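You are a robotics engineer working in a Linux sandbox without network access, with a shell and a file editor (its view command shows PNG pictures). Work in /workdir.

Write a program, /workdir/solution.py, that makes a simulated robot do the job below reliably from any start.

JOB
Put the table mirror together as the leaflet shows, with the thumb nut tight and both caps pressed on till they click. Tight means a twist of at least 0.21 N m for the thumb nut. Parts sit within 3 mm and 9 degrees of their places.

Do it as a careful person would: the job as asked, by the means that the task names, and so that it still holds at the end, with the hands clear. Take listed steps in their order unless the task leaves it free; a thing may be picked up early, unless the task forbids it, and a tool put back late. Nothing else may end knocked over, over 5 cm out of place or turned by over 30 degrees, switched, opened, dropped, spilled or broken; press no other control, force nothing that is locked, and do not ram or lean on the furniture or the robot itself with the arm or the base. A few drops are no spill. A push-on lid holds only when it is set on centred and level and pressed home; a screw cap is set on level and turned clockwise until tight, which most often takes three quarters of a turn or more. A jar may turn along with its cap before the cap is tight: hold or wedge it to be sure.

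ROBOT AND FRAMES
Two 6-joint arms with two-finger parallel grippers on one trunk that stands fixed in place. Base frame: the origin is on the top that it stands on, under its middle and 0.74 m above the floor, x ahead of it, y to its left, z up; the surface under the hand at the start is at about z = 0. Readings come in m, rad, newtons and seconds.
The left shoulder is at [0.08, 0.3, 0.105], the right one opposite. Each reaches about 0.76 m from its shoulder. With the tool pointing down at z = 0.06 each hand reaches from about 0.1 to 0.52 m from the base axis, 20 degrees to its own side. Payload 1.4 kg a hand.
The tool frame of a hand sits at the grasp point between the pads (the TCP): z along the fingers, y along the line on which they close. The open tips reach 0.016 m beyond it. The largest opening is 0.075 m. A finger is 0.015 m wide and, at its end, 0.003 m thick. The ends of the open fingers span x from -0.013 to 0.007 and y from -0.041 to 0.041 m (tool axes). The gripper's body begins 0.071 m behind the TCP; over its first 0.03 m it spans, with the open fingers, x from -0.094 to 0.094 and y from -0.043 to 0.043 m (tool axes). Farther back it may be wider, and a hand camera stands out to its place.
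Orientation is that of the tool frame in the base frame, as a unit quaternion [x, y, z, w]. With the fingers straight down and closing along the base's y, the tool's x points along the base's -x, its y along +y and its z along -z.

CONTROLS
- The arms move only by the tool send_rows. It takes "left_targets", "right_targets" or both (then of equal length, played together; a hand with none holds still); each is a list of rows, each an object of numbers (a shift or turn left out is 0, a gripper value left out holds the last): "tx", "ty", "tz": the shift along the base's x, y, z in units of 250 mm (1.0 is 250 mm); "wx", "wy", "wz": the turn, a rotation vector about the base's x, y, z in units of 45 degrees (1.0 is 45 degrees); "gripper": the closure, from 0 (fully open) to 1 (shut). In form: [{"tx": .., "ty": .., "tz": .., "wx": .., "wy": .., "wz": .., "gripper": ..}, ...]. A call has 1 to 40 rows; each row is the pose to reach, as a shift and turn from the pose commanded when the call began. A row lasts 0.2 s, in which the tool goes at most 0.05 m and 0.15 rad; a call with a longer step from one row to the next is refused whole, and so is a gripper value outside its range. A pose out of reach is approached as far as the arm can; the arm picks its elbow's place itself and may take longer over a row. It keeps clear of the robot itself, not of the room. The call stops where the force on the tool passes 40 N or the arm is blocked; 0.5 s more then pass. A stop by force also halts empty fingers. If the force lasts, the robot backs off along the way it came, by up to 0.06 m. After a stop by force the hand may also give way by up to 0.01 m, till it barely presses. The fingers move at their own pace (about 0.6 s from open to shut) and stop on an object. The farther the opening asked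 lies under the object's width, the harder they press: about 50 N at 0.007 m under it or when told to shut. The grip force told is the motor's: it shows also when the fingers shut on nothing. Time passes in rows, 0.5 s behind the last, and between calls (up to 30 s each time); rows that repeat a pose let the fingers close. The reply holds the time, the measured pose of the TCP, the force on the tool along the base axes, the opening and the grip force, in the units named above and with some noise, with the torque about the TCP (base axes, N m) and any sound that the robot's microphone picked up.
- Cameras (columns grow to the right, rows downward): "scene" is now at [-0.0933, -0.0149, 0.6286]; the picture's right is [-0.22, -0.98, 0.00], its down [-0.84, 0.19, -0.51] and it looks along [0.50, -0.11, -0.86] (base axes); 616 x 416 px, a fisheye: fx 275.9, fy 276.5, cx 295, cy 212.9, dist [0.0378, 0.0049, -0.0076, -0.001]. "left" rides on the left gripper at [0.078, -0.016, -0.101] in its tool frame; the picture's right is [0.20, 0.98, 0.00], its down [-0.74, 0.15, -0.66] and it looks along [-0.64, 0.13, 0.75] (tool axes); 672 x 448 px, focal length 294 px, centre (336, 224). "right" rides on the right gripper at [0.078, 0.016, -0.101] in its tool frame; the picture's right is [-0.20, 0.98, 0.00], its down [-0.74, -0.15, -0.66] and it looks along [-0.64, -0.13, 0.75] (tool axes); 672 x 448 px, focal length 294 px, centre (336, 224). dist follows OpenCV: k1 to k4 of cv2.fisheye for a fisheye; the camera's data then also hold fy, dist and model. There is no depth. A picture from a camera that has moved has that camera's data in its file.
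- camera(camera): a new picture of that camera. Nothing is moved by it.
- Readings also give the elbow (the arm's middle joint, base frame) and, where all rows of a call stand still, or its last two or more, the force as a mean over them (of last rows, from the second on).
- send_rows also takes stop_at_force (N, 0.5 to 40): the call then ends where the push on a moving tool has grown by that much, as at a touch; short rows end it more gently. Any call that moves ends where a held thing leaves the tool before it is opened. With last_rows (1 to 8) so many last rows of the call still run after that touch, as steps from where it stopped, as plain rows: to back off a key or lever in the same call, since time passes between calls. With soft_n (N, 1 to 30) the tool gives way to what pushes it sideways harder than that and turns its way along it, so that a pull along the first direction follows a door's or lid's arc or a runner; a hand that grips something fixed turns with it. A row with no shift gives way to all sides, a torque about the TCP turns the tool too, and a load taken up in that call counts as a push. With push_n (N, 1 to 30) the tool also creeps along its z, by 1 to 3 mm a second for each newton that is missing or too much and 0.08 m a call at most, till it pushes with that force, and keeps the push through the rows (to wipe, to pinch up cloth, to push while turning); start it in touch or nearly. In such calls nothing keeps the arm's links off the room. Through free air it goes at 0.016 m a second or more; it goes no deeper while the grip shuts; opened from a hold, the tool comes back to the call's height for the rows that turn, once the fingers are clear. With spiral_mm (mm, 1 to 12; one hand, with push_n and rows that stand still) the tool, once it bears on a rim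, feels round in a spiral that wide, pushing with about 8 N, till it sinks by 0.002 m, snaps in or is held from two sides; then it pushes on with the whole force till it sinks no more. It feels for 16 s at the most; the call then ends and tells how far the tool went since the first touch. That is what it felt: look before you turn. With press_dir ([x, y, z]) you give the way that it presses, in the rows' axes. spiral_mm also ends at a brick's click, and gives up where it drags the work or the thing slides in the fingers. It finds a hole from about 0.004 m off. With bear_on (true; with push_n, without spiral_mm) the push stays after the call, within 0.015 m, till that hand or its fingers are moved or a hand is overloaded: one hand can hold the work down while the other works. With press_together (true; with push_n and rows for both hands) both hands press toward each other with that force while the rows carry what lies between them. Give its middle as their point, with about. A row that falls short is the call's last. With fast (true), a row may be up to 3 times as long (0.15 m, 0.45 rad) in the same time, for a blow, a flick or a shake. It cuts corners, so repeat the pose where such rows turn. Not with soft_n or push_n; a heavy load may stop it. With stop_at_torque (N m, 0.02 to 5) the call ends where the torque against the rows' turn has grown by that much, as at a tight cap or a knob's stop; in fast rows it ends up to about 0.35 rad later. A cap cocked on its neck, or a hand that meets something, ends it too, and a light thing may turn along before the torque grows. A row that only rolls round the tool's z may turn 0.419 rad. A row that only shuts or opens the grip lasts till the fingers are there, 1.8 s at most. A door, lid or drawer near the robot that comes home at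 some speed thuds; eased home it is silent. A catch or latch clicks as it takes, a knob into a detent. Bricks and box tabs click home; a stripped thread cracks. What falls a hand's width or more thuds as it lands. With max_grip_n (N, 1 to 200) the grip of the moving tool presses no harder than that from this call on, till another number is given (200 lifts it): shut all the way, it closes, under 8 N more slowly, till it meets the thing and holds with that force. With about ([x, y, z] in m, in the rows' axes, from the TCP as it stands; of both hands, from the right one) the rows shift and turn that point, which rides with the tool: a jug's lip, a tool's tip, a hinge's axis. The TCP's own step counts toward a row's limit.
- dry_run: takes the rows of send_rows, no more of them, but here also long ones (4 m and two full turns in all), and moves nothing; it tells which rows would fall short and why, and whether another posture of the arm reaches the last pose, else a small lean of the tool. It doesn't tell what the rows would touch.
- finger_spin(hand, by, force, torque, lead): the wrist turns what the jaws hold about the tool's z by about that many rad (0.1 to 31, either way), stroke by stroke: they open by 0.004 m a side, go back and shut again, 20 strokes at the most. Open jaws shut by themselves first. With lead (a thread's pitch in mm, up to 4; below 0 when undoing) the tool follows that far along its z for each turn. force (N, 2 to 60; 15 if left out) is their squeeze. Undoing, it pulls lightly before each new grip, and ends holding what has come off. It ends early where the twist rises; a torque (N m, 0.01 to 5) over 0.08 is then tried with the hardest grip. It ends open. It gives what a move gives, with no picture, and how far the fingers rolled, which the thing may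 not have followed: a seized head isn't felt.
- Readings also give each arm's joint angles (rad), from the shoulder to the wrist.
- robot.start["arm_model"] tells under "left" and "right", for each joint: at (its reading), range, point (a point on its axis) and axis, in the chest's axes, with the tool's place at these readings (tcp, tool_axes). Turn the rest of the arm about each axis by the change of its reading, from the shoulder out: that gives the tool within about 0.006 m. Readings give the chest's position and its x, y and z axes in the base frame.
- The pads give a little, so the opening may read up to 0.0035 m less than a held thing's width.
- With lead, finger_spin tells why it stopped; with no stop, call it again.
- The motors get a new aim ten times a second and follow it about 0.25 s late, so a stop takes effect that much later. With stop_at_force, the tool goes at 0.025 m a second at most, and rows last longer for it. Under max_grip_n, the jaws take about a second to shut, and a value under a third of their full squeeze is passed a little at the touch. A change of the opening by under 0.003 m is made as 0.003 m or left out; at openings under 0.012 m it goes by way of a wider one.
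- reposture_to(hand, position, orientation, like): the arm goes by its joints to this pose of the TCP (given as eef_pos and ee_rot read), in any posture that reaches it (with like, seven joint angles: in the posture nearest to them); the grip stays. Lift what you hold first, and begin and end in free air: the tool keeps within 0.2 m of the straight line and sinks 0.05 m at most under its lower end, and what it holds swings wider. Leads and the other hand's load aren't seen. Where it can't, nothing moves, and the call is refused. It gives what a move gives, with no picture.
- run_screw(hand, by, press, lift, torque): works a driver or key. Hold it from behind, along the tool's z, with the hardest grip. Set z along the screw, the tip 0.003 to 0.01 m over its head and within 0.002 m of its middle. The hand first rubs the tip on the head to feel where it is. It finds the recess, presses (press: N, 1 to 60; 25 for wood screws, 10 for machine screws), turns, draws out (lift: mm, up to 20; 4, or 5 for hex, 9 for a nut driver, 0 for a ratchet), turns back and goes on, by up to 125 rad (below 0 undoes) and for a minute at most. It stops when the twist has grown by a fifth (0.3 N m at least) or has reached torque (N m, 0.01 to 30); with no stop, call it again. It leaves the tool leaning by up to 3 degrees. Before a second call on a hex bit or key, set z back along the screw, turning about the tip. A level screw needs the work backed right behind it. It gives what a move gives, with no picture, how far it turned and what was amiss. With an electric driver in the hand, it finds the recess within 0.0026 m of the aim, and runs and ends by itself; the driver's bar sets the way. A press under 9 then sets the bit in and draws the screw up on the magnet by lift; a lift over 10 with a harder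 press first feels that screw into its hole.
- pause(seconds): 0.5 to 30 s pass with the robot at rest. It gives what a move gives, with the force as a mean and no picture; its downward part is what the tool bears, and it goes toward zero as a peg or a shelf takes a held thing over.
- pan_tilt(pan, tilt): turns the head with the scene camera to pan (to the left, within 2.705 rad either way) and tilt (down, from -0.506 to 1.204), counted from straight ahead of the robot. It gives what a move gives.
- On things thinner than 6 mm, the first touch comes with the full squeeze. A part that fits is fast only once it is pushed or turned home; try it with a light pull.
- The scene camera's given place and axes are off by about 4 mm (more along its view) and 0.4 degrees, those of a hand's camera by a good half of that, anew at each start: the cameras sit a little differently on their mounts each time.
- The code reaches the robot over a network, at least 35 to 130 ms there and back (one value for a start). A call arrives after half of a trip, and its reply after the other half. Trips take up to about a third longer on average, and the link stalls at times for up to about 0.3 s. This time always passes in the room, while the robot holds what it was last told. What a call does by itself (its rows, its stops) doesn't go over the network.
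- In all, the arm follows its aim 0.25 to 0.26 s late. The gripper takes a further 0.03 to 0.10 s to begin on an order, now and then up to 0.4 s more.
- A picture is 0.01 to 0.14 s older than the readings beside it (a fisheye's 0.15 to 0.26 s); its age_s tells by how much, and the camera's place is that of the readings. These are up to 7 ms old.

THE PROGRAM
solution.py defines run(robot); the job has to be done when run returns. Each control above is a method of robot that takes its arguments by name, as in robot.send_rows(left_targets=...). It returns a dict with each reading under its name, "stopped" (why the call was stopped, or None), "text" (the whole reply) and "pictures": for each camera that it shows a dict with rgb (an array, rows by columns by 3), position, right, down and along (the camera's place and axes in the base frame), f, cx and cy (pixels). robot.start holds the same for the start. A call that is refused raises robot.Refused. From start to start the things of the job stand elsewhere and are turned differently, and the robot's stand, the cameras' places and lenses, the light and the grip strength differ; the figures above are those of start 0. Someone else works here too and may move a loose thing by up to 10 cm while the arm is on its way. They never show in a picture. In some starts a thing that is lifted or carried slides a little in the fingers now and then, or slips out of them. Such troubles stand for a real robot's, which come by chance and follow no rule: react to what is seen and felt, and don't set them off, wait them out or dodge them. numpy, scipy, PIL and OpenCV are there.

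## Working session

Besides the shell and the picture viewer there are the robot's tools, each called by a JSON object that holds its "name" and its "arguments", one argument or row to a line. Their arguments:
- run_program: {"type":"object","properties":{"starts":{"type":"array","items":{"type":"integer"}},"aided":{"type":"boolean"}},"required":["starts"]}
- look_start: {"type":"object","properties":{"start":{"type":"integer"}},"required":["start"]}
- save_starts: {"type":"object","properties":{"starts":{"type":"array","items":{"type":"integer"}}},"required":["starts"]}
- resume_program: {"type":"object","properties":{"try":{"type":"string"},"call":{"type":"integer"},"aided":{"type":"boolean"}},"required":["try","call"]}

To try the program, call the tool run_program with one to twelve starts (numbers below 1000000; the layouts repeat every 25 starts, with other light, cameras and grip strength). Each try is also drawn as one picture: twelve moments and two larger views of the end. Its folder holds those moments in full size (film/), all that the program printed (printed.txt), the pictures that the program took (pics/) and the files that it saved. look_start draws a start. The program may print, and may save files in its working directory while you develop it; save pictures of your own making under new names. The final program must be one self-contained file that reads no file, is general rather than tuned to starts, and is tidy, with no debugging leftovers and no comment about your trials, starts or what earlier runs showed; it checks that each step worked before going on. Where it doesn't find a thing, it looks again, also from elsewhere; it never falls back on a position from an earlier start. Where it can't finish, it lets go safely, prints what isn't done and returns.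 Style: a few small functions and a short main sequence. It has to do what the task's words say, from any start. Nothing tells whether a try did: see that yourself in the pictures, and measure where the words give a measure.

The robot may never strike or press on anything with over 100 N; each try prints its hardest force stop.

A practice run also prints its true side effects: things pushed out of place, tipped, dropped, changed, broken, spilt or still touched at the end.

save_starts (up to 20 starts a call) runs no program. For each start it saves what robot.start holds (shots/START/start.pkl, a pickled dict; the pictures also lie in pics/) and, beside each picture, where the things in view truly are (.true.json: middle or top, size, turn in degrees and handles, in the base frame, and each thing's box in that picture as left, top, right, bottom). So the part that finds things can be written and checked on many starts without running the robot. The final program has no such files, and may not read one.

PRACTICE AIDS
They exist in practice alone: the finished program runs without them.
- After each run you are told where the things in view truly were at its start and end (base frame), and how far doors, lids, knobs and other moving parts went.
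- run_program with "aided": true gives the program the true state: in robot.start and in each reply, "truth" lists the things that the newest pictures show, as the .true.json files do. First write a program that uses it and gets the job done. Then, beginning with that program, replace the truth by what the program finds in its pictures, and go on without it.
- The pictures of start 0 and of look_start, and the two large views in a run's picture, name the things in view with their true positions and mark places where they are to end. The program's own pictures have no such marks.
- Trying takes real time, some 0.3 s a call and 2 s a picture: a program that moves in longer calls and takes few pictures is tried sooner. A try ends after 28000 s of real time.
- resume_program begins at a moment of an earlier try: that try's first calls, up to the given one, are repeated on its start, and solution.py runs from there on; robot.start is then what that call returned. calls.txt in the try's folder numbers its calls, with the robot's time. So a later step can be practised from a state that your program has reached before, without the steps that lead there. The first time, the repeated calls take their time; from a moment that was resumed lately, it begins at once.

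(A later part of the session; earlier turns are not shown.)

```bash
cd /workdir; ls; ls src; wc -l src/*.py
```

```text
ba0.pkl
ba0.py
build.py
cal0.pkl
cal0.py
cal1.py
core.py
dev.py
dump.py
exp.py
exp1.py
exp2.py
exp3.py
exp4.py
exp5.py
kin.py
lib0.py
masks.pkl
movs.py
old
ov.py
ovs.py
pics
runs
sheet.py
shots
solution.py
src
start0
t_fit.py
t_kp.py
t_nut.py
t_site.py
t_tour.py
vis0.py
a_frames.py
b_shapes.py
c_arm.py
d_belief.py
e_vision.py
f_hand.py
g_world.py
h_plan.py
i_skills.py
   77 src/a_frames.py
  174 src/b_shapes.py
   79 src/c_arm.py
   84 src/d_belief.py
  164 src/e_vision.py
   70 src/f_hand.py
  140 src/g_world.py
  217 src/h_plan.py
   64 src/i_skills.py
 1069 total
```

```bash
cd /workdir; cat src/a_frames.py src/b_shapes.py src/c_arm.py
```

```text
"""Puts the table mirror together as its leaflet shows.

The parts are found by colour and then measured by fitting their edges to the pictures. One Kalman
filter holds the parts' poses together with the errors of the arms and cameras, so that a held part
can be steered onto its seat. Lengths are in metres, except where a shape or table says millimetres.
"""
import itertools
import re

import cv2
import numpy as np
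from scipy.sparse.csgraph import dijkstra
from scipy.spatial import ConvexHull
from scipy.spatial.distance import cdist
from scipy.spatial.transform import Rotation

MM, DEG = 1e-3, np.pi / 180
X, Y, Z = np.eye(3)
SIDES = ("left", "right")
inv, norm = np.linalg.inv, np.linalg.norm


class Trouble(Exception):
    """A step did not work out."""


# ---------------------------------------------------------------- frames

def frame(shift=(0, 0, 0), turn=(0, 0, 0)):
    """4 x 4 pose(s) from shift(s) and rotation vector(s)."""
    shift, turn = np.broadcast_arrays(np.asarray(shift, float), np.asarray(turn, float))
    pose = np.zeros(shift.shape[:-1] + (4, 4))
    pose[..., :3, :3] = Rotation.from_rotvec(turn.reshape(-1, 3).copy()).as_matrix().reshape(shift.shape + (3,))
    pose[..., :3, 3], pose[..., 3, 3] = shift, 1
    return pose


def spin(angle, axis=Z):
    return frame(turn=np.multiply.outer(angle, axis))


def from_axes(origin, axes):
    return frame(origin, Rotation.from_matrix(np.transpose(axes)).as_rotvec())


def camera_pose(picture):
    return from_axes(picture["position"], [picture["right"], picture["down"], picture["along"]])


def unframe(pose):
    """Shift and rotation vector of a pose, as six numbers."""
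    return np.r_[pose[:3, 3], Rotation.from_matrix(pose[:3, :3]).as_rotvec()]


def carry(pose, points):
    """Points moved by a pose, or by each of a stack of poses."""
    return points @ np.swapaxes(pose[..., :3, :3], -1, -2) + pose[..., None, :3, 3]


def line(start, end, pace):
    """Poses from just after the start to the end, at most this far apart."""
    step = unframe(inv(start) @ end)
    shares = np.linspace(0, 1, 2 + int(max(norm(step[:3]) / pace, norm(step[3:]) / 0.13)))[1:, None]
    return start @ frame(shares * step[:3], shares * step[3:])


def adjoint(pose):
    """Turns a small motion given in the pose's own frame into one in the outer frame."""
    turn = pose[:3, :3]
    return np.block([[turn, np.cross(pose[:3, 3], turn.T).T], [np.zeros((3, 3)), turn]])


def spread(shift_mm, turn_deg):
    """Six standard deviations from one or three for the shift and one or three for the turn."""
    return np.r_[np.ones(3) * shift_mm * MM, np.ones(3) * turn_deg * DEG]


# ---------------------------------------------------------------- shapes (millimetres)

def square(a, b, z, x=0, y=0):
    return np.array([[x + a, y + b, z], [x - a, y + b, z], [x - a, y - b, z], [x + a, y - b, z]], float)


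def ring(a, z, corners=12, b=None):
    angle = np.arange(corners) * 2 * np.pi / corners
    return np.c_[a * np.cos(angle), (b or a) * np.sin(angle), np.full(corners, z)]


def skin(corners, spacing):
    """Points about this far apart all over the convex hull of the corners."""
    points = []
    for a, b, c in corners[ConvexHull(corners).simplices]:
        steps = np.linspace(0, 1, int(max(norm(b - a), norm(c - a), norm(c - b)) / spacing) + 2)
        s, t = np.meshgrid(steps, steps)
        points.append((a + s[..., None] * (b - a) + t[..., None] * (c - a))[s + t < 1.001])
    points = np.vstack([corners] + points)
    return points[np.unique(np.round(points / spacing), axis=0, return_index=True)[1]]


class Shape:
    """Edges to look for in pictures, and convex solids that hide things and stand in the way."""

    def __init__(self, colour=None, symmetry=2):
        self.colour, self.symmetry = colour, symmetry
        self.edges, self.faces = np.zeros((0, 2, 3)), np.zeros((0, 2, 3))
        self.painted = np.zeros(0, bool)
        self.solids, self.points, self.paint = [], np.zeros((0, 3)), np.zeros((0, 3))

    def lines(self, starts, ends, faces=0, painted=True):
        """Edges; one with the normals of two faces shows only where it is the outline."""
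        edges = np.stack([starts, ends], 1) * MM
        self.edges = np.r_[self.edges, edges]
        self.faces = np.r_[self.faces, np.zeros_like(edges) + faces]
        self.painted = np.r_[self.painted, [painted] * len(edges)]
        return self

    def loop(self, corners, faces=0, painted=True):
        return self.lines(corners, np.roll(corners, -1, 0), faces, painted)

    def solid(self, corners, painted=True):
        corners = np.reshape(corners, (-1, 3)) * MM
        planes = np.unique(ConvexHull(corners).equations.round(6), axis=0)
        self.solids.append((planes, corners))
        points = skin(corners, 3 * MM)
        self.points = np.r_[self.points, points]
        self.paint = np.r_[self.paint, points] if painted else self.paint
        return self

    def loft(self, loops, rounded=False, rims=None, solid=True, painted=True):
        """A body through a stack of loops; of a rounded one, only the listed rims are sharp."""
        loops = np.array(loops, float)
        sides = np.cross(np.roll(loops[:-1], -1, 1) - loops[:-1], loops[1:] - loops[:-1])
        lid = np.cross(loops[0], np.roll(loops[0], -1, 0)).sum(0) + 0 * sides[:1]
        normals = np.r_[-lid, sides, lid]
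        for k, loop in enumerate(loops):
            self.loop(loop, 0 if rims is None or k in rims else np.stack(normals[k:k + 2], 1), painted)
            if k:
                self.lines(loops[k - 1], loop, np.stack([np.roll(normals[k], 1, 0), normals[k]], 1) * rounded, painted)
        return self.solid(loops, painted) if solid else self

    def box(self, a, b, bottom, top, x=0, y=0, painted=True):
        return self.loft([square(a, b, bottom, x, y), square(a, b, top, x, y)], painted=painted)


def foot_shape():
    profile = (0.985, 0), (1, 7.2), (0.985, 9.2), (0.6, 13.8), (0.1, 15.7)
    shape = Shape("orange").loft([ring(71.3 * k, z, 48, 55 * k) for k, z in profile], True, [0])
    shape.loft([ring(5, 15.7, 16), ring(5, 64.5, 16)], True, painted=False)
    shape.box(3.6, 3.6, 64.5, 74.5, painted=False)
    return shape.loft([ring(2.9, 74.5), ring(2.9, 86), ring(1.9, 87)], True, [], painted=False)


def crossbar_shape():
    shape = Shape("orange").box(68.5, 11.5, 0, 9.5).loop(square(3.8, 3.8, 9.5))
    for x in (-80, 80):
        shape.box(11.5, 11.5, 0, 31.5, x).loop(square(8.6, 8.6, 31.5, x))
    return shape


def fork(shape, x, length, width, bottom, floor, top):
    """Adds an upright with a bevelled slot along x."""
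    prong = np.array([(width, bottom), (width, top), (4.8, top), (3.3, top - 1.5), (3.3, floor)])
    ends = x - length, x + length
    shape.loft([np.c_[np.full(10, end), np.r_[prong, prong[::-1] * [-1, 1]]] for end in ends], solid=False)
    for sign in (-1, 1):
        shape.solid([np.c_[np.full(5, end), prong * [sign, 1]] for end in ends])
    return shape.solid([square(length, width, z, x) for z in (bottom, floor)])


def mirror_shape():
    def circle(radius, y):
        return ring(radius, y, 48)[:, [0, 2, 1]]
    shape = Shape("orange")
    shape.loft([circle(66.3, -6.3), circle(67.3, -5.3), circle(67.3, 5.3), circle(66.3, 6.3)], True, [])
    shape.paint = shape.paint[norm(shape.paint[:, ::2], axis=1) > 61 * MM]
    tab = np.array([(3, 4), (2, 5), (-2, 5), (-3, 4), (-3, -4), (-2, -5), (2, -5), (3, -4)])
    for sign in (-1, 1):
        shape.loop(circle(60, 6.3 * sign)).loft([np.c_[np.full(8, x * sign), tab] for x in (71, 87)], painted=False)
        shape.solid([ring(6, x * sign)[:, ::-1] for x in (66, 70)], painted=False)
    return shape


def holder_shape():
    shape = Shape("wood").box(60, 22, 0, 7)
    for x in (-33, 33):
        shape.box(13.5, 13.5, 7, 25.5, x)
    return shape


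def rack_shape():
    shape = Shape("wood").box(100, 22, 0, 7)
    for x in (-80, 80):
        fork(shape, x, 6, 8.7, 7, 75, 86)
    return shape


def leaflet_shape():
    front = np.array([[210.4, -96.3, 4.9], [210.4, 54.3, 265.2], [-210.4, 54.3, 265.2], [-210.4, -96.3, 4.9]])
    shape = Shape("cream", 1).loop(front).solid(np.r_[front, square(210.4, 96, 0)])
    shape.paint = shape.paint[shape.paint @ [0, -0.866, 0.5] > 83 * MM]
    return shape


SHAPES = {
    "foot": foot_shape(),
    "column": Shape("cream", 12).loft([ring(13.2, 0), ring(13.2, 50)], True).loop(ring(5.5, 50)),
    "crossbar": crossbar_shape(),
    "nut": Shape("grey", 12).loft([ring(15, 3), ring(15, 15)], True).loop(ring(3, 15)).solid([ring(8, 0), ring(8, 3)]),
    "post": fork(Shape("cream"), 0, 8, 8, 0, 80, 102),
    "mirror": mirror_shape(),
    "cap": Shape("orange", 4).loft([square(11.4, 11.4, 0), square(11.4, 11.4, 13.5), square(8.35, 8.35, 18)]),
    "holder": holder_shape(),
    "rack": rack_shape(),
    "leaflet": leaflet_shape(),
}

# Sections of a finger from its tip to its root: z, x of its two edges, thickness.
FINGER = np.array([(14.7, -3, 6.7, 2.2), (8, -11.4, 7, 3.3), (-10, -24.4, 7, 6.5), (-22, -33, 7, 10.9),
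                   (-50, -64, 7, 22.6), (-71, -94, 10, 27)])
FINGER_LOOPS = np.array([[(a, 0, z), (b, 0, z), (b, t, z), (a, t, z)] for z, a, b, t in FINGER])
OPEN = 74.9 * MM


def finger_shape():
    """One finger with its pad in the plane y = 0."""
    shape = Shape()
    for k in range(len(FINGER) - 1):
        shape.solid(FINGER_LOOPS[k:k + 2])
    return shape


def open_hand_shape():
    """The outline of the open fingers, which tells where the hand's camera truly sits."""
    shape = Shape()
    for line in ([(7, 22.6, -50), (7, 10.9, -22), (7, 6.5, -10), (7, 3.1, 9)],
                 [(6.7, 2.2, 14), (6.7, 0.2, 14)], [(4, 0, 14.7), (-3, 0, 14.7)],
                 [(-11.4, 0, 8), (-24.4, 0, -10), (-38.5, 0, -30)]):
        for sign in (-1, 1):
            corners = (np.array(line) + Y * OPEN / MM / 2) * [1, sign, 1]
            shape.lines(corners[:-1], corners[1:])
    return shape


SHAPES.update(finger=finger_shape(), hand=open_hand_shape(),
              palm=Shape().box(52, 43, -101, -69, -42))


def shape_of(name):
    return SHAPES[name.split()[0]]


# ---------------------------------------------------------------- arm

class Linkage:
    """Forward and inverse kinematics of one arm, for single postures or stacks of them."""

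    SQUARE = np.array([0, 0, 1, 1, 1, 0]) * np.pi / 2  # upper arm upright, tool straight down

    def __init__(self, start, side):
        model = start["arm_model"][side]
        self.used = [j for j, axis in enumerate(model["axis"]) if any(axis)]
        self.zero, self.limits, pivots, axes = (
            np.array(model[key], float)[self.used] for key in ("at", "range", "point", "axis"))
        self.pivots, self.axes = pivots + start["chest position"], axes / norm(axes, axis=1)[:, None]
        self.start_tool = from_axes(np.add(model["tcp"], start["chest position"]), model["tool_axes"])
        links = self.links(self.SQUARE)
        self.pivots = carry(links, self.pivots[:, None])[:, 0]
        self.pivots[:, 1] = self.pivots[0, 1]
        self.pivots[4:] = self.pivots[5, 0], self.pivots[0, 1], self.pivots[4, 2]
        self.axes = np.round(links[:, :3, :3] @ self.axes[..., None])[..., 0]
        self.tool = frame((links[5] @ self.start_tool)[:3, 3], np.pi * Y)
        self.zero, self.drag = self.SQUARE, np.ones(6)

    def links(self, q):
        """How each link has moved from where it is in the square posture."""
        links = frame(turn=self.axes * (q - self.zero)[..., None])
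        links[..., :3, 3] = self.pivots - (links[..., :3, :3] @ self.pivots[..., None])[..., 0]
        for j in range(1, 6):
            links[..., j, :, :] = links[..., j - 1, :, :] @ links[..., j, :, :]
        return links

    def forward(self, q):
        return self.links(q)[..., 5, :, :] @ self.tool

    def inverse(self, tool):
        """Joint angles for tool pose(s); beyond reach they lie outside the joints' ranges."""
        moved = tool @ inv(self.tool)
        wrist = carry(moved, self.pivots[5:])[..., 0, :] - self.pivots[0]
        heading = np.arctan2(wrist[..., 1], wrist[..., 0])
        m = spin(-heading) @ moved
        pitch = np.arctan2(m[..., 0, 2], m[..., 2, 2])
        in_plane = (self.pivots - self.pivots[0]) @ [1j, 0, 1]
        upper, fore, drop = np.diff(in_plane[1:5])
        span = wrist[..., 2] + 1j * norm(wrist[..., :2], axis=-1) - drop * np.exp(1j * pitch) - in_plane[1]
        cosine = (abs(span) ** 2 - abs(upper) ** 2 - abs(fore) ** 2) / (2 * abs(upper * fore))
        elbow = np.arccos(np.clip(cosine, -1, 1)) - np.angle(fore / upper)
        shoulder = np.angle(span / (upper + fore * np.exp(1j * elbow)))
        angles = np.stack([heading, shoulder, elbow, pitch - shoulder - elbow,
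                           np.arcsin(np.clip(-m[..., 1, 2], -1, 1)), np.arctan2(m[..., 1, 0], m[..., 1, 1])], -1)
        return self.zero + angles * self.axes.sum(1)

    def leeway(self, q):
        return np.minimum(q - self.limits[:, 0], self.limits[:, 1] - q).min(-1)

    def jacobian(self, q):
        """Motion of the tool, in its own frame, for a turn of each joint."""
        links = inv(self.forward(q)) @ self.links(q)
        axes = (links[:, :3, :3] @ self.axes[..., None])[..., 0]
        return np.c_[np.cross(carry(links, self.pivots[:, None])[:, 0], axes), axes].T

    def gravity(self, q):
        """Torque of the arm's own weight about each joint."""
        links, p = self.links(q), self.pivots
        centres = np.array([p[0], (p[1] + p[2]) / 2, (p[2] + p[3]) / 2, p[3], p[4], p[5] - [0.009, 0, 0.076]])
        weights = 9.81 * np.array([0, 1.5, 1, 0.45, 0.4, 0.7])[:, None]
        centres, pivots = (carry(links, x[:, None])[..., 0, :] for x in (centres, p))
        arms = np.flip(np.cumsum(np.flip(weights * centres, -2), -2), -2) - np.cumsum(weights[::-1], 0)[::-1] * pivots
        return ((links[..., :3, :3] @ self.axes[..., None])[..., 0] * np.cross(arms, -Z)).sum(-1)

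    def give(self, q, force):
        """How far beyond a posture the joints must aim for the pads to push down with this force."""
        push = self.forward(q)[2, :3] * -force
        return self.jacobian(q).T @ np.r_[push, np.cross(Z * 8 * MM, push)] / [80, 80, 80, 10, 10, 10]

    def friction(self, q):
        """How far each joint trails its aim."""
        load = np.array([0, 2, 1.5, 8, 0, 0]) * abs(self.gravity(q))
        return self.drag * (np.array([5, 5, 6, 9, 10, 10]) + load) * 1e-3
```

```bash
cd /workdir; cat src/d_belief.py src/e_vision.py
```

```text
# ---------------------------------------------------------------- what is where

class Belief:
    """Kalman filter over a tree of frames and the joints' error terms, six numbers each."""

    def __init__(self):
        self.value, self.parent, self.rows, self.arms = {}, {}, {}, {}
        self.cov = np.zeros((0, 0))

    def define(self, name, value, sigma, parent=None):
        """Enters a frame or term anew, with nothing known of it but this."""
        if name not in self.rows:
            self.rows[name] = slice(len(self.cov), len(self.cov) + 6)
            self.cov = np.pad(self.cov, (0, 6))
        self.value[name], self.parent[name] = value, parent
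        self.cov[self.rows[name]] = self.cov[:, self.rows[name]] = 0
        self.loosen(name, sigma)

    def loosen(self, name, sigma, along=np.eye(4)):
        """Allows for an unseen motion of a frame, about and along the axes of a pose within it."""
        effect = adjoint(along) * sigma
        self.cov[self.rows[name], self.rows[name]] += effect @ effect.T

    def fade(self, name, kept, sigma):
        """Lets an error term drift toward a new random value."""
        self.value[name] = frame(*np.split(unframe(self.value[name]) * kept, 2))
        self.cov[self.rows[name]] *= kept
        self.cov[:, self.rows[name]] *= kept
        self.loosen(name, sigma * np.sqrt(1 - kept ** 2))

    def locate(self, name):
        """Pose of a frame in the room, and how it depends on the filter's state."""
        if name is None:
            return np.eye(4), np.zeros((6, len(self.cov)))
        pose, jacobian = self.locate(self.parent[name])
        if name in self.arms:
            arm = self.arms[name]
            q = arm.q + arm.bend(arm.q)
            tool = arm.forward(q)
            pose, jacobian, joints = pose @ tool, adjoint(inv(tool)) @ jacobian, arm.jacobian(q)
            for term, factor in arm.terms(arm.q):
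                jacobian[:, self.rows[term]] += joints * factor
        jacobian = adjoint(inv(self.value[name])) @ jacobian
        jacobian[:, self.rows[name]] += np.eye(6)
        return pose @ self.value[name], jacobian

    def pose(self, name):
        return self.locate(name)[0]

    def relate(self, origin, name):
        """Pose of one frame as seen from another, and how it depends on the state."""
        (a, by_a), (b, by_b) = self.locate(origin), self.locate(name)
        return inv(a) @ b, by_b - adjoint(inv(b) @ a) @ by_a

    def doubt(self, origin, name):
        jacobian = self.relate(origin, name)[1]
        return jacobian @ self.cov @ jacobian.T + 1e-12 * np.eye(6)

    def settle(self, origin, name, pose, information):
        """Takes in a measurement, given the most likely relative pose that follows from it."""
        gain = self.cov @ self.relate(origin, name)[1].T
        doubt = self.doubt(origin, name)
        for _ in range(3):
            change = gain @ np.linalg.solve(doubt, unframe(inv(self.relate(origin, name)[0]) @ pose))
            for key, rows in self.rows.items():
                value, step = self.value[key], change[rows]
                self.value[key] = value + step if value.ndim == 1 else value @ frame(step[:3], step[3:])
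        self.cov -= gain @ np.linalg.solve(np.eye(6) + information @ doubt, information) @ gain.T
        self.cov = (self.cov + self.cov.T) / 2

    def insist(self, origin, name, pose, sigma):
        """Takes in that one frame has this pose as seen from another."""
        now, doubt = self.relate(origin, name)[0], self.doubt(origin, name)
        step = doubt @ np.linalg.solve(doubt + np.diag(sigma ** 2), unframe(inv(now) @ pose))
        self.settle(origin, name, now @ frame(step[:3], step[3:]), np.diag(sigma ** -2.0))

    def attach(self, name, parent):
        """From now on the frame rides with another parent."""
        pose, jacobian = self.relate(parent, name)
        change = np.eye(len(self.cov))
        change[self.rows[name]] = jacobian
        self.value[name], self.parent[name], self.cov = pose, parent, change @ self.cov @ change.T


# ---------------------------------------------------------------- pictures

# Warmth is log(red / blue) less that of the table: none of a class, full from, full up to, none again.
WARMTH = {"orange": (0.4, 0.8, 9, 10), "wood": (0.3, 0.6, 1.1, 1.5),
          "cream": (0.06, 0.2, 0.5, 0.7), "grey": (0.02, 0.1, 0.3, 0.45)}


def blocked(solids, pose, points, margin):
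    """Which of the camera's sight lines to these points pass through one of the solids."""
    back = inv(pose)
    eye, points, hit = back[:3, 3], carry(back, points), np.zeros(len(points), bool)
    rays = (points - eye) / norm(points - eye, axis=1)[:, None]
    for planes, corners in solids:
        middle = corners.mean(0)
        near = ~hit & (norm(np.cross(rays, middle - eye), axis=1) < norm(corners - middle, axis=1).max() + 2 * MM)
        if near.any():
            a = planes[:, :3] @ eye + planes[:, 3] - margin
            b = points[near] @ planes[:, :3].T + planes[:, 3] - margin
            crossing = a / np.where(a == b, 1e-12, a - b)
            enter = np.where((a > 0) & (b <= 0), crossing, 0).max(1)
            leave = np.where((a <= 0) & (b > 0), crossing, 1).min(1)
            hit[near] = (enter < leave) & ~((a > 0) & (b > 0)).any(1)
    return hit


def read(image, pixels):
    """The image's values at these places."""
    flat = pixels.reshape(-1, 2).astype(np.float32)
    grid = np.pad(flat, ((0, 1024 - len(flat) % 1024), (0, 0))).reshape(-1, 1024, 2)
    values = cv2.remap(image, grid, None, cv2.INTER_LINEAR, borderMode=cv2.BORDER_REPLICATE)
    return values.reshape((-1,) + image.shape[2:])[:len(flat)].reshape(pixels.shape[:-1] + image.shape[2:])


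class View:
    """One picture. Points and poses are given in its camera's frame."""

    def __init__(self, camera, picture):
        self.camera, self.dist = camera, picture.get("dist")
        self.rgb = picture["rgb"].astype(np.float32)
        self.focal = np.array([picture["f"], picture.get("fy", picture["f"])])
        self.centre = np.array([picture["cx"], picture["cy"]]) - 0.5
        smooth = cv2.GaussianBlur(self.rgb, (0, 0), 0.7)
        self.warmth = np.log((smooth[..., 0] + 4) / (smooth[..., 2] + 4))
        self.things, self.balls, self.slopes = {}, np.zeros((0, 4)), {}

    def project(self, points):
        radius = norm(points[..., :2], axis=-1, keepdims=True) + 1e-9
        angle = np.minimum(np.arctan2(radius, points[..., 2:]), 1.45)
        bent = np.tan(angle) if self.dist is None else angle * np.polyval([*self.dist[::-1], 1], angle ** 2)
        return points[..., :2] / radius * bent * self.focal + self.centre

    def inside(self, pixels):
        return ((pixels > 3) & (pixels < np.array(self.rgb.shape[1::-1]) - 4)).all(-1)

    def likeness(self, colour):
        return np.interp(self.warmth, WARMTH[colour], [0, 1, 1, 0]).astype(np.float32)

    def slope(self, pixels, normals, blur):
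        """Strength of the colour change across and along edges with these normals."""
        if blur not in self.slopes:
            image = cv2.GaussianBlur(self.rgb, (0, 0), blur)
            self.slopes[blur] = [cv2.Sobel(image, cv2.CV_32F, k, 1 - k) / 8 for k in (1, 0)]
        gx, gy = (read(image, pixels) for image in self.slopes[blur])
        nx, ny = normals[..., :1], normals[..., 1:]
        return norm(gx * nx + gy * ny, axis=-1), norm(gx * ny - gy * nx, axis=-1)

    def visible(self, points, name=None, pose=None):
        """Which points show, with the named thing at this pose and all else where it is believed."""
        shows = self.inside(self.project(points)) & (points[:, 2] > 0.03)
        length = norm(points, axis=1)[:, None]
        along = np.clip(points / length @ self.balls[:, :3].T, 0, length)
        shows &= (norm(self.balls[:, :3], axis=1) ** 2 - along * (2 * points / length @ self.balls[:, :3].T - along)
                  > self.balls[:, 3] ** 2).all(1)
        for other, place in self.things.items():
            if other != name and shows.any():
                shows[shows] = ~blocked(shape_of(other).solids, place, points[shows], 0.3 * MM)
        if name is not None and shows.any():
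            shows[shows] = ~blocked(shape_of(name).solids, pose, points[shows], -0.2 * MM)
        return shows

    def outline(self, name, pose):
        """Points on a thing's visible edges, their normals in the picture, and which are its painted rim."""
        shape = shape_of(name)
        facing = np.einsum("eij,ej->ei", shape.faces, inv(pose)[:3, 3] - shape.edges[:, 0])
        ends = self.project(carry(pose, shape.edges))
        length = np.minimum(norm(ends[:, 1] - ends[:, 0], axis=1), 400) * (facing.prod(1) <= 0)
        total = np.cumsum(length)
        marks = np.arange(0.5, total[-1], max(1.5, total[-1] / 1000))
        edge = np.searchsorted(total, marks)
        run = shape.edges[edge, 1] - shape.edges[edge, 0]
        points = shape.edges[edge, 1] - run * ((total[edge] - marks) / length[edge])[:, None]
        shows = np.flatnonzero(self.visible(carry(pose, points), name, pose))
        shows = shows[::len(shows) // 300 + 1]
        edge, run, points = edge[shows], run[shows], points[shows]
        seen = carry(pose, points)
        aside = np.cross(seen, run @ pose[:3, :3].T)
        aside *= (norm(seen, axis=1) / norm(aside, axis=1) / self.focal[0])[:, None]
        left, right = (blocked(shape.solids, pose, 3 * (seen + k * aside), 0) for k in (-1, 1))
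        ahead = self.project(carry(pose, points + 1e-3 * run)) - self.project(seen)
        normals = ahead[:, ::-1] * [1, -1] / norm(ahead, axis=1)[:, None]
        outward = np.sum(normals * (self.project(seen + aside) - self.project(seen)), 1) * (0.5 - right)
        return points, normals * np.where(outward < 0, -1, 1)[:, None], ~(left & right) & shape.painted[edge]

    def motion(self, points, pose):
        """Pixels of a thing's points, and how they move with a small motion of the thing."""
        pixels = self.project(carry(pose, points))
        nudged = self.project(carry(pose @ frame(np.eye(6, 3) * 1e-6, np.eye(6, 3, -3) * 1e-6), points))
        return pixels, np.moveaxis(nudged - pixels, 0, -1) * 1e6

    def align(self, name, pose, doubt):
        """A rough pose by trying many within the doubt; also how many pixels it may still be off."""
        points, normals, rim = self.outline(name, pose)
        if rim.sum() < 12:
            return pose, 2
        few = slice(None, None, len(points) // 80 + 1)
        (pixels, motion), normals, rim = self.motion(points[few], pose), normals[few], rim[few]
        root, colour = np.linalg.cholesky(doubt), shape_of(name).colour
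        reach = np.median(norm(motion @ root, axis=(1, 2)))
        draws, best = np.random.default_rng(0).normal(size=(900, 6)) * 1.3, np.zeros(6)
        draws[0], share = 0, 1
        while reach * share > 1.5:
            blur = min(4, round(reach * share / 6 + 0.8))
            tries = best + share * draws
            moved = pixels + np.moveaxis(motion @ root @ tries.T, -1, 0)
            across, along = self.slope(moved, normals, blur)
            score = np.clip((across - along) * blur / 8, 0, 1)
            if colour:
                like = self.likeness(colour)
                score += rim * (read(like, moved - normals * (blur + 1)) - read(like, moved + normals * (blur + 1)) / 2)
            best, share = tries[np.argmax(score.mean(1) - 0.004 * (tries ** 2).sum(1))], share * 0.4
        return pose @ frame(*np.split(root @ best, 2)), min(2 + reach / 2, 5)

    def nearest_edges(self, pixels, normals, reach):
        """Offsets to the likeliest edges along the normals, and how clear these are."""
        steps = np.arange(-reach - 0.5, reach + 0.51, 0.5)
        across, along = self.slope(pixels[:, None] + steps[:, None] * normals[:, None], normals[:, None], 0.6)
        across = cv2.GaussianBlur(across, (3, 1), 0, borderType=cv2.BORDER_REPLICATE)
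        before, here, after = across[:, :-2], across[:, 1:-1], across[:, 2:]
        peak = (here > before) & (here >= after) & (here > 2.5) & (along[:, 1:-1] < 0.6 * here)
        best = np.arange(len(pixels)), np.argmax(peak * np.sqrt(here) * np.exp(-1.4 * (steps[1:-1] / reach) ** 2), 1)
        finer = 0.25 * (before - after) / np.minimum(before - 2 * here + after, -1e-6)
        return steps[1:-1][best[1]] + finer[best] * peak[best], (peak * np.minimum(here / 8, 1))[best]

    def fit(self, name, believed, doubt, start):
        """Fits a thing's edges. Gives the share of its rim that was found, its pose and the information."""
        pose, first = self.align(name, start, doubt)
        for reach in (first, first, 3, 2.5, 2, 2)[2 * (first < 3):]:
            points, normals, rim = self.outline(name, pose)
            if rim.sum() < 12:
                return None
            pixels, motion = self.motion(points, pose)
            offset, clear = self.nearest_edges(pixels, normals, reach)
            sigma = np.hypot(0.3, 0.15 * MM * self.focal[0] / norm(carry(pose, points.mean(0)[None])))
            weight = clear / (1 + (offset / (0.25 * reach)) ** 2) / sigma ** 2 / (1 + len(points) / 20)
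            rows = np.c_[np.einsum("ni,nij->nj", normals, motion), rim, offset]
            sums = rows.T @ (rows * weight[:, None])
            sums -= np.outer(sums[6], sums[6]) / (sums[6, 6] + 0.25 ** -2)  # blur may swell or shrink the rim
            information, stiffness = sums[:6, :6], inv(doubt)
            step = np.linalg.solve(information + stiffness, sums[:6, 7] - stiffness @ unframe(inv(believed) @ pose))
            pose = pose @ frame(step[:3], step[3:])
        found = (clear > 0) * np.clip(2 - 1.6 * abs(offset - rows[:, :6] @ step), 0, 1)
        return found[rim].mean(), pose, information, rim.sum()
```

```bash
cd /workdir; cat src/f_hand.py src/g_world.py
```

```text
def between(stops, count):
    """Evenly spaced points from each stop to the next."""
    return np.vstack([np.linspace(a, b, count) for a, b in zip(stops, stops[1:])])


# Balls (middle and radius) that cover the gripper behind its fingers, and the mast of the head.
PALM = np.array([(x, y, -85, 17) for x in (-80, -55, -30, -5) for y in (-48, -24, 0, 24, 48)]
                + [(-44, 0, -115, 36), (-44, 0, -145, 36), (15, 0, -112, 20), (45, 0, -116, 20)]) * MM
MAST = np.linspace((0, 0, 0, 0.035), (-0.08, 0, 0.4, 0.03), 12)
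FINGER_POINTS = np.vstack([between(np.r_[loop, loop[:1]], 2 + int(np.ptp(loop[:, 0]) / 12))
                           for loop in between(FINGER_LOOPS, 3).reshape(-1, 4, 3)[1::2]]) * MM
PLAY = spread(0.4, 0.08)
REACH = np.array([0.4, 0.4, 0.35, 0.25, 0.2, 0.12])  # about how far a turn of each joint moves the hand


class Arm(Linkage):
    """One arm with its gripper. q are its readings; angles are what the joints truly have."""

    def __init__(self, start, side, belief):
        super().__init__(start, side)
        self.side, self.belief, self.held = side, belief, None
        self.q, self.opening = self.inverse(self.start_tool), start[side + "_grip_width"]
        self.heading, self.slack, self.pressed = np.zeros(6), np.zeros(6), np.zeros(6)
        picture = start["pictures"][side]
        self.mount = inv(self.start_tool) @ camera_pose(picture)
        belief.arms[side] = self
        belief.define(side + " base", frame(), spread(0, 0))
        belief.loosen(side + " base", spread(3, [0.7, 1.2, 0.7]), frame(self.pivots[0]))
        belief.define(side + " offset", np.zeros(6), np.full(6, 0.025))
        belief.define(side + " sag", np.array([0, 0.9, 2, 4, 6, 1]) * 1e-3, np.array([0.1, 1, 1, 3, 3, 1]) * 1e-3)
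        belief.define(side + " slack", -np.array([2.5, 0.8, 0.5, 0.5, 1, 1]) * 1e-3, np.r_[1.5, [0.7] * 5] * 1e-3)
        belief.define(side, frame(), PLAY, side + " base")
        belief.define(side + " camera", self.mount, spread(2, 0.3), side)
        belief.define("hand " + side, frame(), spread(0.15, 0.1), side)

    def terms(self, q):
        return (self.side + " offset", 1), (self.side + " sag", self.gravity(q)), (self.side + " slack", self.slack)

    def bend(self, q):
        """True joint angles less the readings."""
        return sum(self.belief.value[term] * factor for term, factor in self.terms(q))

    def angles(self):
        return self.q + self.bend(self.q)

    def tool_at(self, angles):
        return self.belief.value[self.side + " base"] @ self.forward(angles) @ self.belief.value[self.side]

    def solve(self, tool):
        return self.inverse(inv(self.belief.value[self.side + " base"]) @ tool @ inv(self.belief.value[self.side]))

    def room_to_move(self, angles):
        return self.leeway(angles - self.bend(self.q))

    def moved(self, q):
        """Takes in new readings."""
        change, self.q = q - self.q, q
        self.slack = np.clip(self.slack + change / np.maximum(-self.belief.value[self.side + " slack"], 1e-3), -1, 1)
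        self.belief.fade(self.side, np.exp(-min(norm(change), 0.01) * 8 - norm(change) * 3), PLAY)

    def balls(self, angles):
        """Middles and radii of balls over base and upper arm (8), forearm (8), palm and camera."""
        joints = carry(self.links(angles), self.pivots[:, None])[..., 0, :]
        share = np.eye(6)
        links = np.r_[share[:1], between(share[1:4], 7), share[4:5]] @ joints
        hand = np.r_[PALM, np.c_[carry(self.mount, square(9, 9, -12) * MM), [14 * MM] * 4]]
        middles = np.concatenate([links, carry(self.tool_at(angles), hand[:, :3])], -2)
        return middles, np.r_[[0.05] * 8, [0.042] * 8, hand[:, 3]]


# ---------------------------------------------------------------- seeing

class World:
    """The robot with all that it knows of the room."""

    def __init__(self, robot):
        self.robot, self.belief, self.parts, self.tints = robot, Belief(), [], {}
        self.arms = {side: Arm(robot.start, side, self.belief) for side in SIDES}
        self.belief.define("head", frame(), spread(0, 0))
        self.belief.define("scene camera", frame(), spread([4, 4, 6], 0.5), "head")

    def view(self, camera, picture):
        """Makes a picture ready for measuring, with all that may hide a thing in it."""
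        belief, view = self.belief, View(camera + " camera", picture)
        told = camera_pose(picture)
        if camera == "scene" and norm(unframe(inv(told) @ belief.value["head"])) > 2e-3:
            belief.define("head", told, spread(1, 0.15))
        self.arrange(view)
        if camera not in self.tints:
            table = np.mgrid[0.1:0.55:0.01, -0.35:0.35:0.01, 0:1].reshape(3, -1).T
            table = carry(inv(belief.pose(view.camera)), table)
            self.tints[camera] = np.percentile(read(view.warmth, view.project(table[view.visible(table)])), 30)
        view.warmth -= self.tints[camera]
        return view

    def arrange(self, view):
        back = inv(self.belief.pose(view.camera))
        view.things, view.balls = {name: back @ self.belief.pose(name) for name in self.parts}, MAST.copy()
        view.balls[:, :3] = carry(back, MAST[:, :3])
        for side, arm in self.arms.items():
            tool = self.belief.pose(side)
            view.things["palm " + side] = back @ tool
            for k, flip in enumerate((np.eye(4), np.diag([1.0, -1, 1, 1]))):
                view.things[f"finger {side} {k}"] = back @ tool @ flip @ frame(Y * arm.opening / 2)
            middles, radii = arm.balls(arm.angles())
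            count = 14 if view.camera.startswith(side) else None
            view.balls = np.r_[view.balls, np.c_[carry(back, middles), radii][:count]]

    def measure(self, view, name):
        """Fits one thing. Gives whether it was found, or None where too little of it should show."""
        believed, doubt = self.belief.relate(view.camera, name)[0], self.belief.doubt(view.camera, name)
        swing = np.sqrt(doubt[5, 5])
        fits = [view.fit(name, believed, doubt, believed @ spin(k * swing))
                for k in ((0, -1, 1) if swing > 6 * DEG else (0,))]
        fits = [fit for fit in fits if fit]
        if not fits:
            return None
        share, pose, information, count = max(fits, key=lambda fit: fit[0])
        self.last = share, count, pose, believed
        if share > 0.62 + 3 / count:
            self.belief.settle(view.camera, name, pose, information)
            self.arrange(view)
            return True
        return False if count > 25 else None


    def poses(self, *without):
        return {name: self.belief.pose(name) for name in self.parts if name not in without}


    def look(self, camera):
        """Takes a picture and measures the parts in it. Gives for each whether it is where believed."""
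        view = self.last_view = self.view(camera, self.robot.camera(camera=camera)["pictures"][camera])
        distance = {name: norm(view.things[name][:3, 3]) for name in self.parts}
        names = [name for name in self.parts if camera == "scene" or distance[name] < 0.4 and name != "leaflet"]
        names.sort(key=lambda name: -len(shape_of(name).paint) / distance[name] ** 2)
        return {name: self.measure(view, name) for name in names}

    # ------------------------------------------------------------ moving

    def take(self, reply):
        """Takes in the readings of a reply."""
        for side, arm in self.arms.items():
            tool = arm.forward(np.array(reply[side + "_joint angles"])[arm.used])
            tool[:3, 3] = reply[side + "_eef_pos"]
            arm.moved(arm.inverse(tool))
            arm.opening = reply[side + "_grip_width"]
        return reply

    def follow(self, arm, path, opening=None, press=False, **options):
        """Leads an arm through true joint angles, aiming ahead of each joint by its friction."""
        anchor = arm.angles() + arm.pressed
        path, headings = np.r_[[anchor], path], [arm.heading]
        for angles in path[1:]:
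            turned = (abs(angles - anchor) > 5e-4) | ((angles - anchor) * headings[-1] > 0)
            headings.append(np.where(turned, np.sign(angles - anchor), headings[-1]))
            anchor = np.where(turned, angles, anchor)
        slack = self.belief.value[arm.side + " slack"]
        aims = path - arm.bend(path) + slack * (arm.slack - headings) + arm.friction(path) * headings
        aims = arm.forward(np.clip(aims, arm.limits[:, 0] + 0.004, arm.limits[:, 1] - 0.004))
        poses = [aims[0]]
        for aim in aims[1:]:
            poses += list(line(poses[-1], aim, 0.045))
        poses += poses[-1:] * 2
        for first in range(0, len(poses) - 1, 40):
            origin, rows = poses[first], []
            for pose in poses[first + 1:first + 41]:
                row = np.r_[(pose - origin)[:3, 3] / 0.25, unframe(pose @ inv(origin))[3:] / (45 * DEG)]
                rows.append(dict(zip(("tx", "ty", "tz", "wx", "wy", "wz"), row.tolist())))
            if opening is not None:
                rows[0]["gripper"] = float(np.clip(1 - opening / OPEN, 0, 1))
            reply = self.take(self.robot.send_rows(**{arm.side + "_targets": rows}, **options))
            if reply["stopped"]:
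                break
        far = abs(np.diff(path, axis=0)).sum(0) > 0.02
        if not (press or arm.pressed.any() or reply["stopped"]) and abs(path - path[0]).max() < 0.2:
            overshoot = (arm.angles() - path[-1]) * headings[-1] * (headings[-1] * arm.heading < 0)
            arm.drag *= 1 - np.clip(0.2 * overshoot / arm.friction(path[-1]), -0.2, 0.2)
        arm.heading, arm.slack = headings[-1], np.where(far, headings[-1], arm.slack)
        arm.pressed = (path[-1] - arm.angles()) * press
        if reply["stopped"]:
            arm.heading, arm.pressed = np.zeros(6), np.zeros(6)
        return reply

    def glide(self, arm, goal, pace=0.015, **options):
        """Moves the tool straight to a true pose."""
        path = arm.solve(line(arm.tool_at(arm.angles() + arm.pressed), goal, pace))
        if arm.room_to_move(path).min() < 0.01:
            raise Trouble(f"the {arm.side} arm is at the end of its reach")
        return self.follow(arm, path, **options)

    def grip(self, arm, opening, **options):
        row = {"gripper": float(np.clip(1 - opening / OPEN, 0, 1))}
        return self.take(self.robot.send_rows(**{arm.side + "_targets": [row] * 3}, **options))

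    def travel(self, arm, goal, opening=None):
        """Takes an arm round all obstacles to these joint angles."""
        load = arm.held and carry(self.belief.relate(arm.side, arm.held)[0], shape_of(arm.held).points[::12])
        widths = {arm.opening, opening or arm.opening}
        stops = [arm.angles()] + Room(self, self.poses(arm.held)).route(arm, goal, list(widths), load)
        path = []
        for a, b in zip(stops, stops[1:]):
            path += list(np.linspace(a, b, int(norm((b - a) * REACH) / 0.03) + 2)[1:]) + [b]
        reply = self.follow(arm, path, opening)
        if arm.held:
            self.belief.loosen(arm.held, spread([1.5, 0.1, 1.5], [0.3, 3, 0.3]), inv(self.belief.value[arm.held]))
            self.belief.loosen(arm.held, spread([0, 0, 4], 0))
        return reply
```

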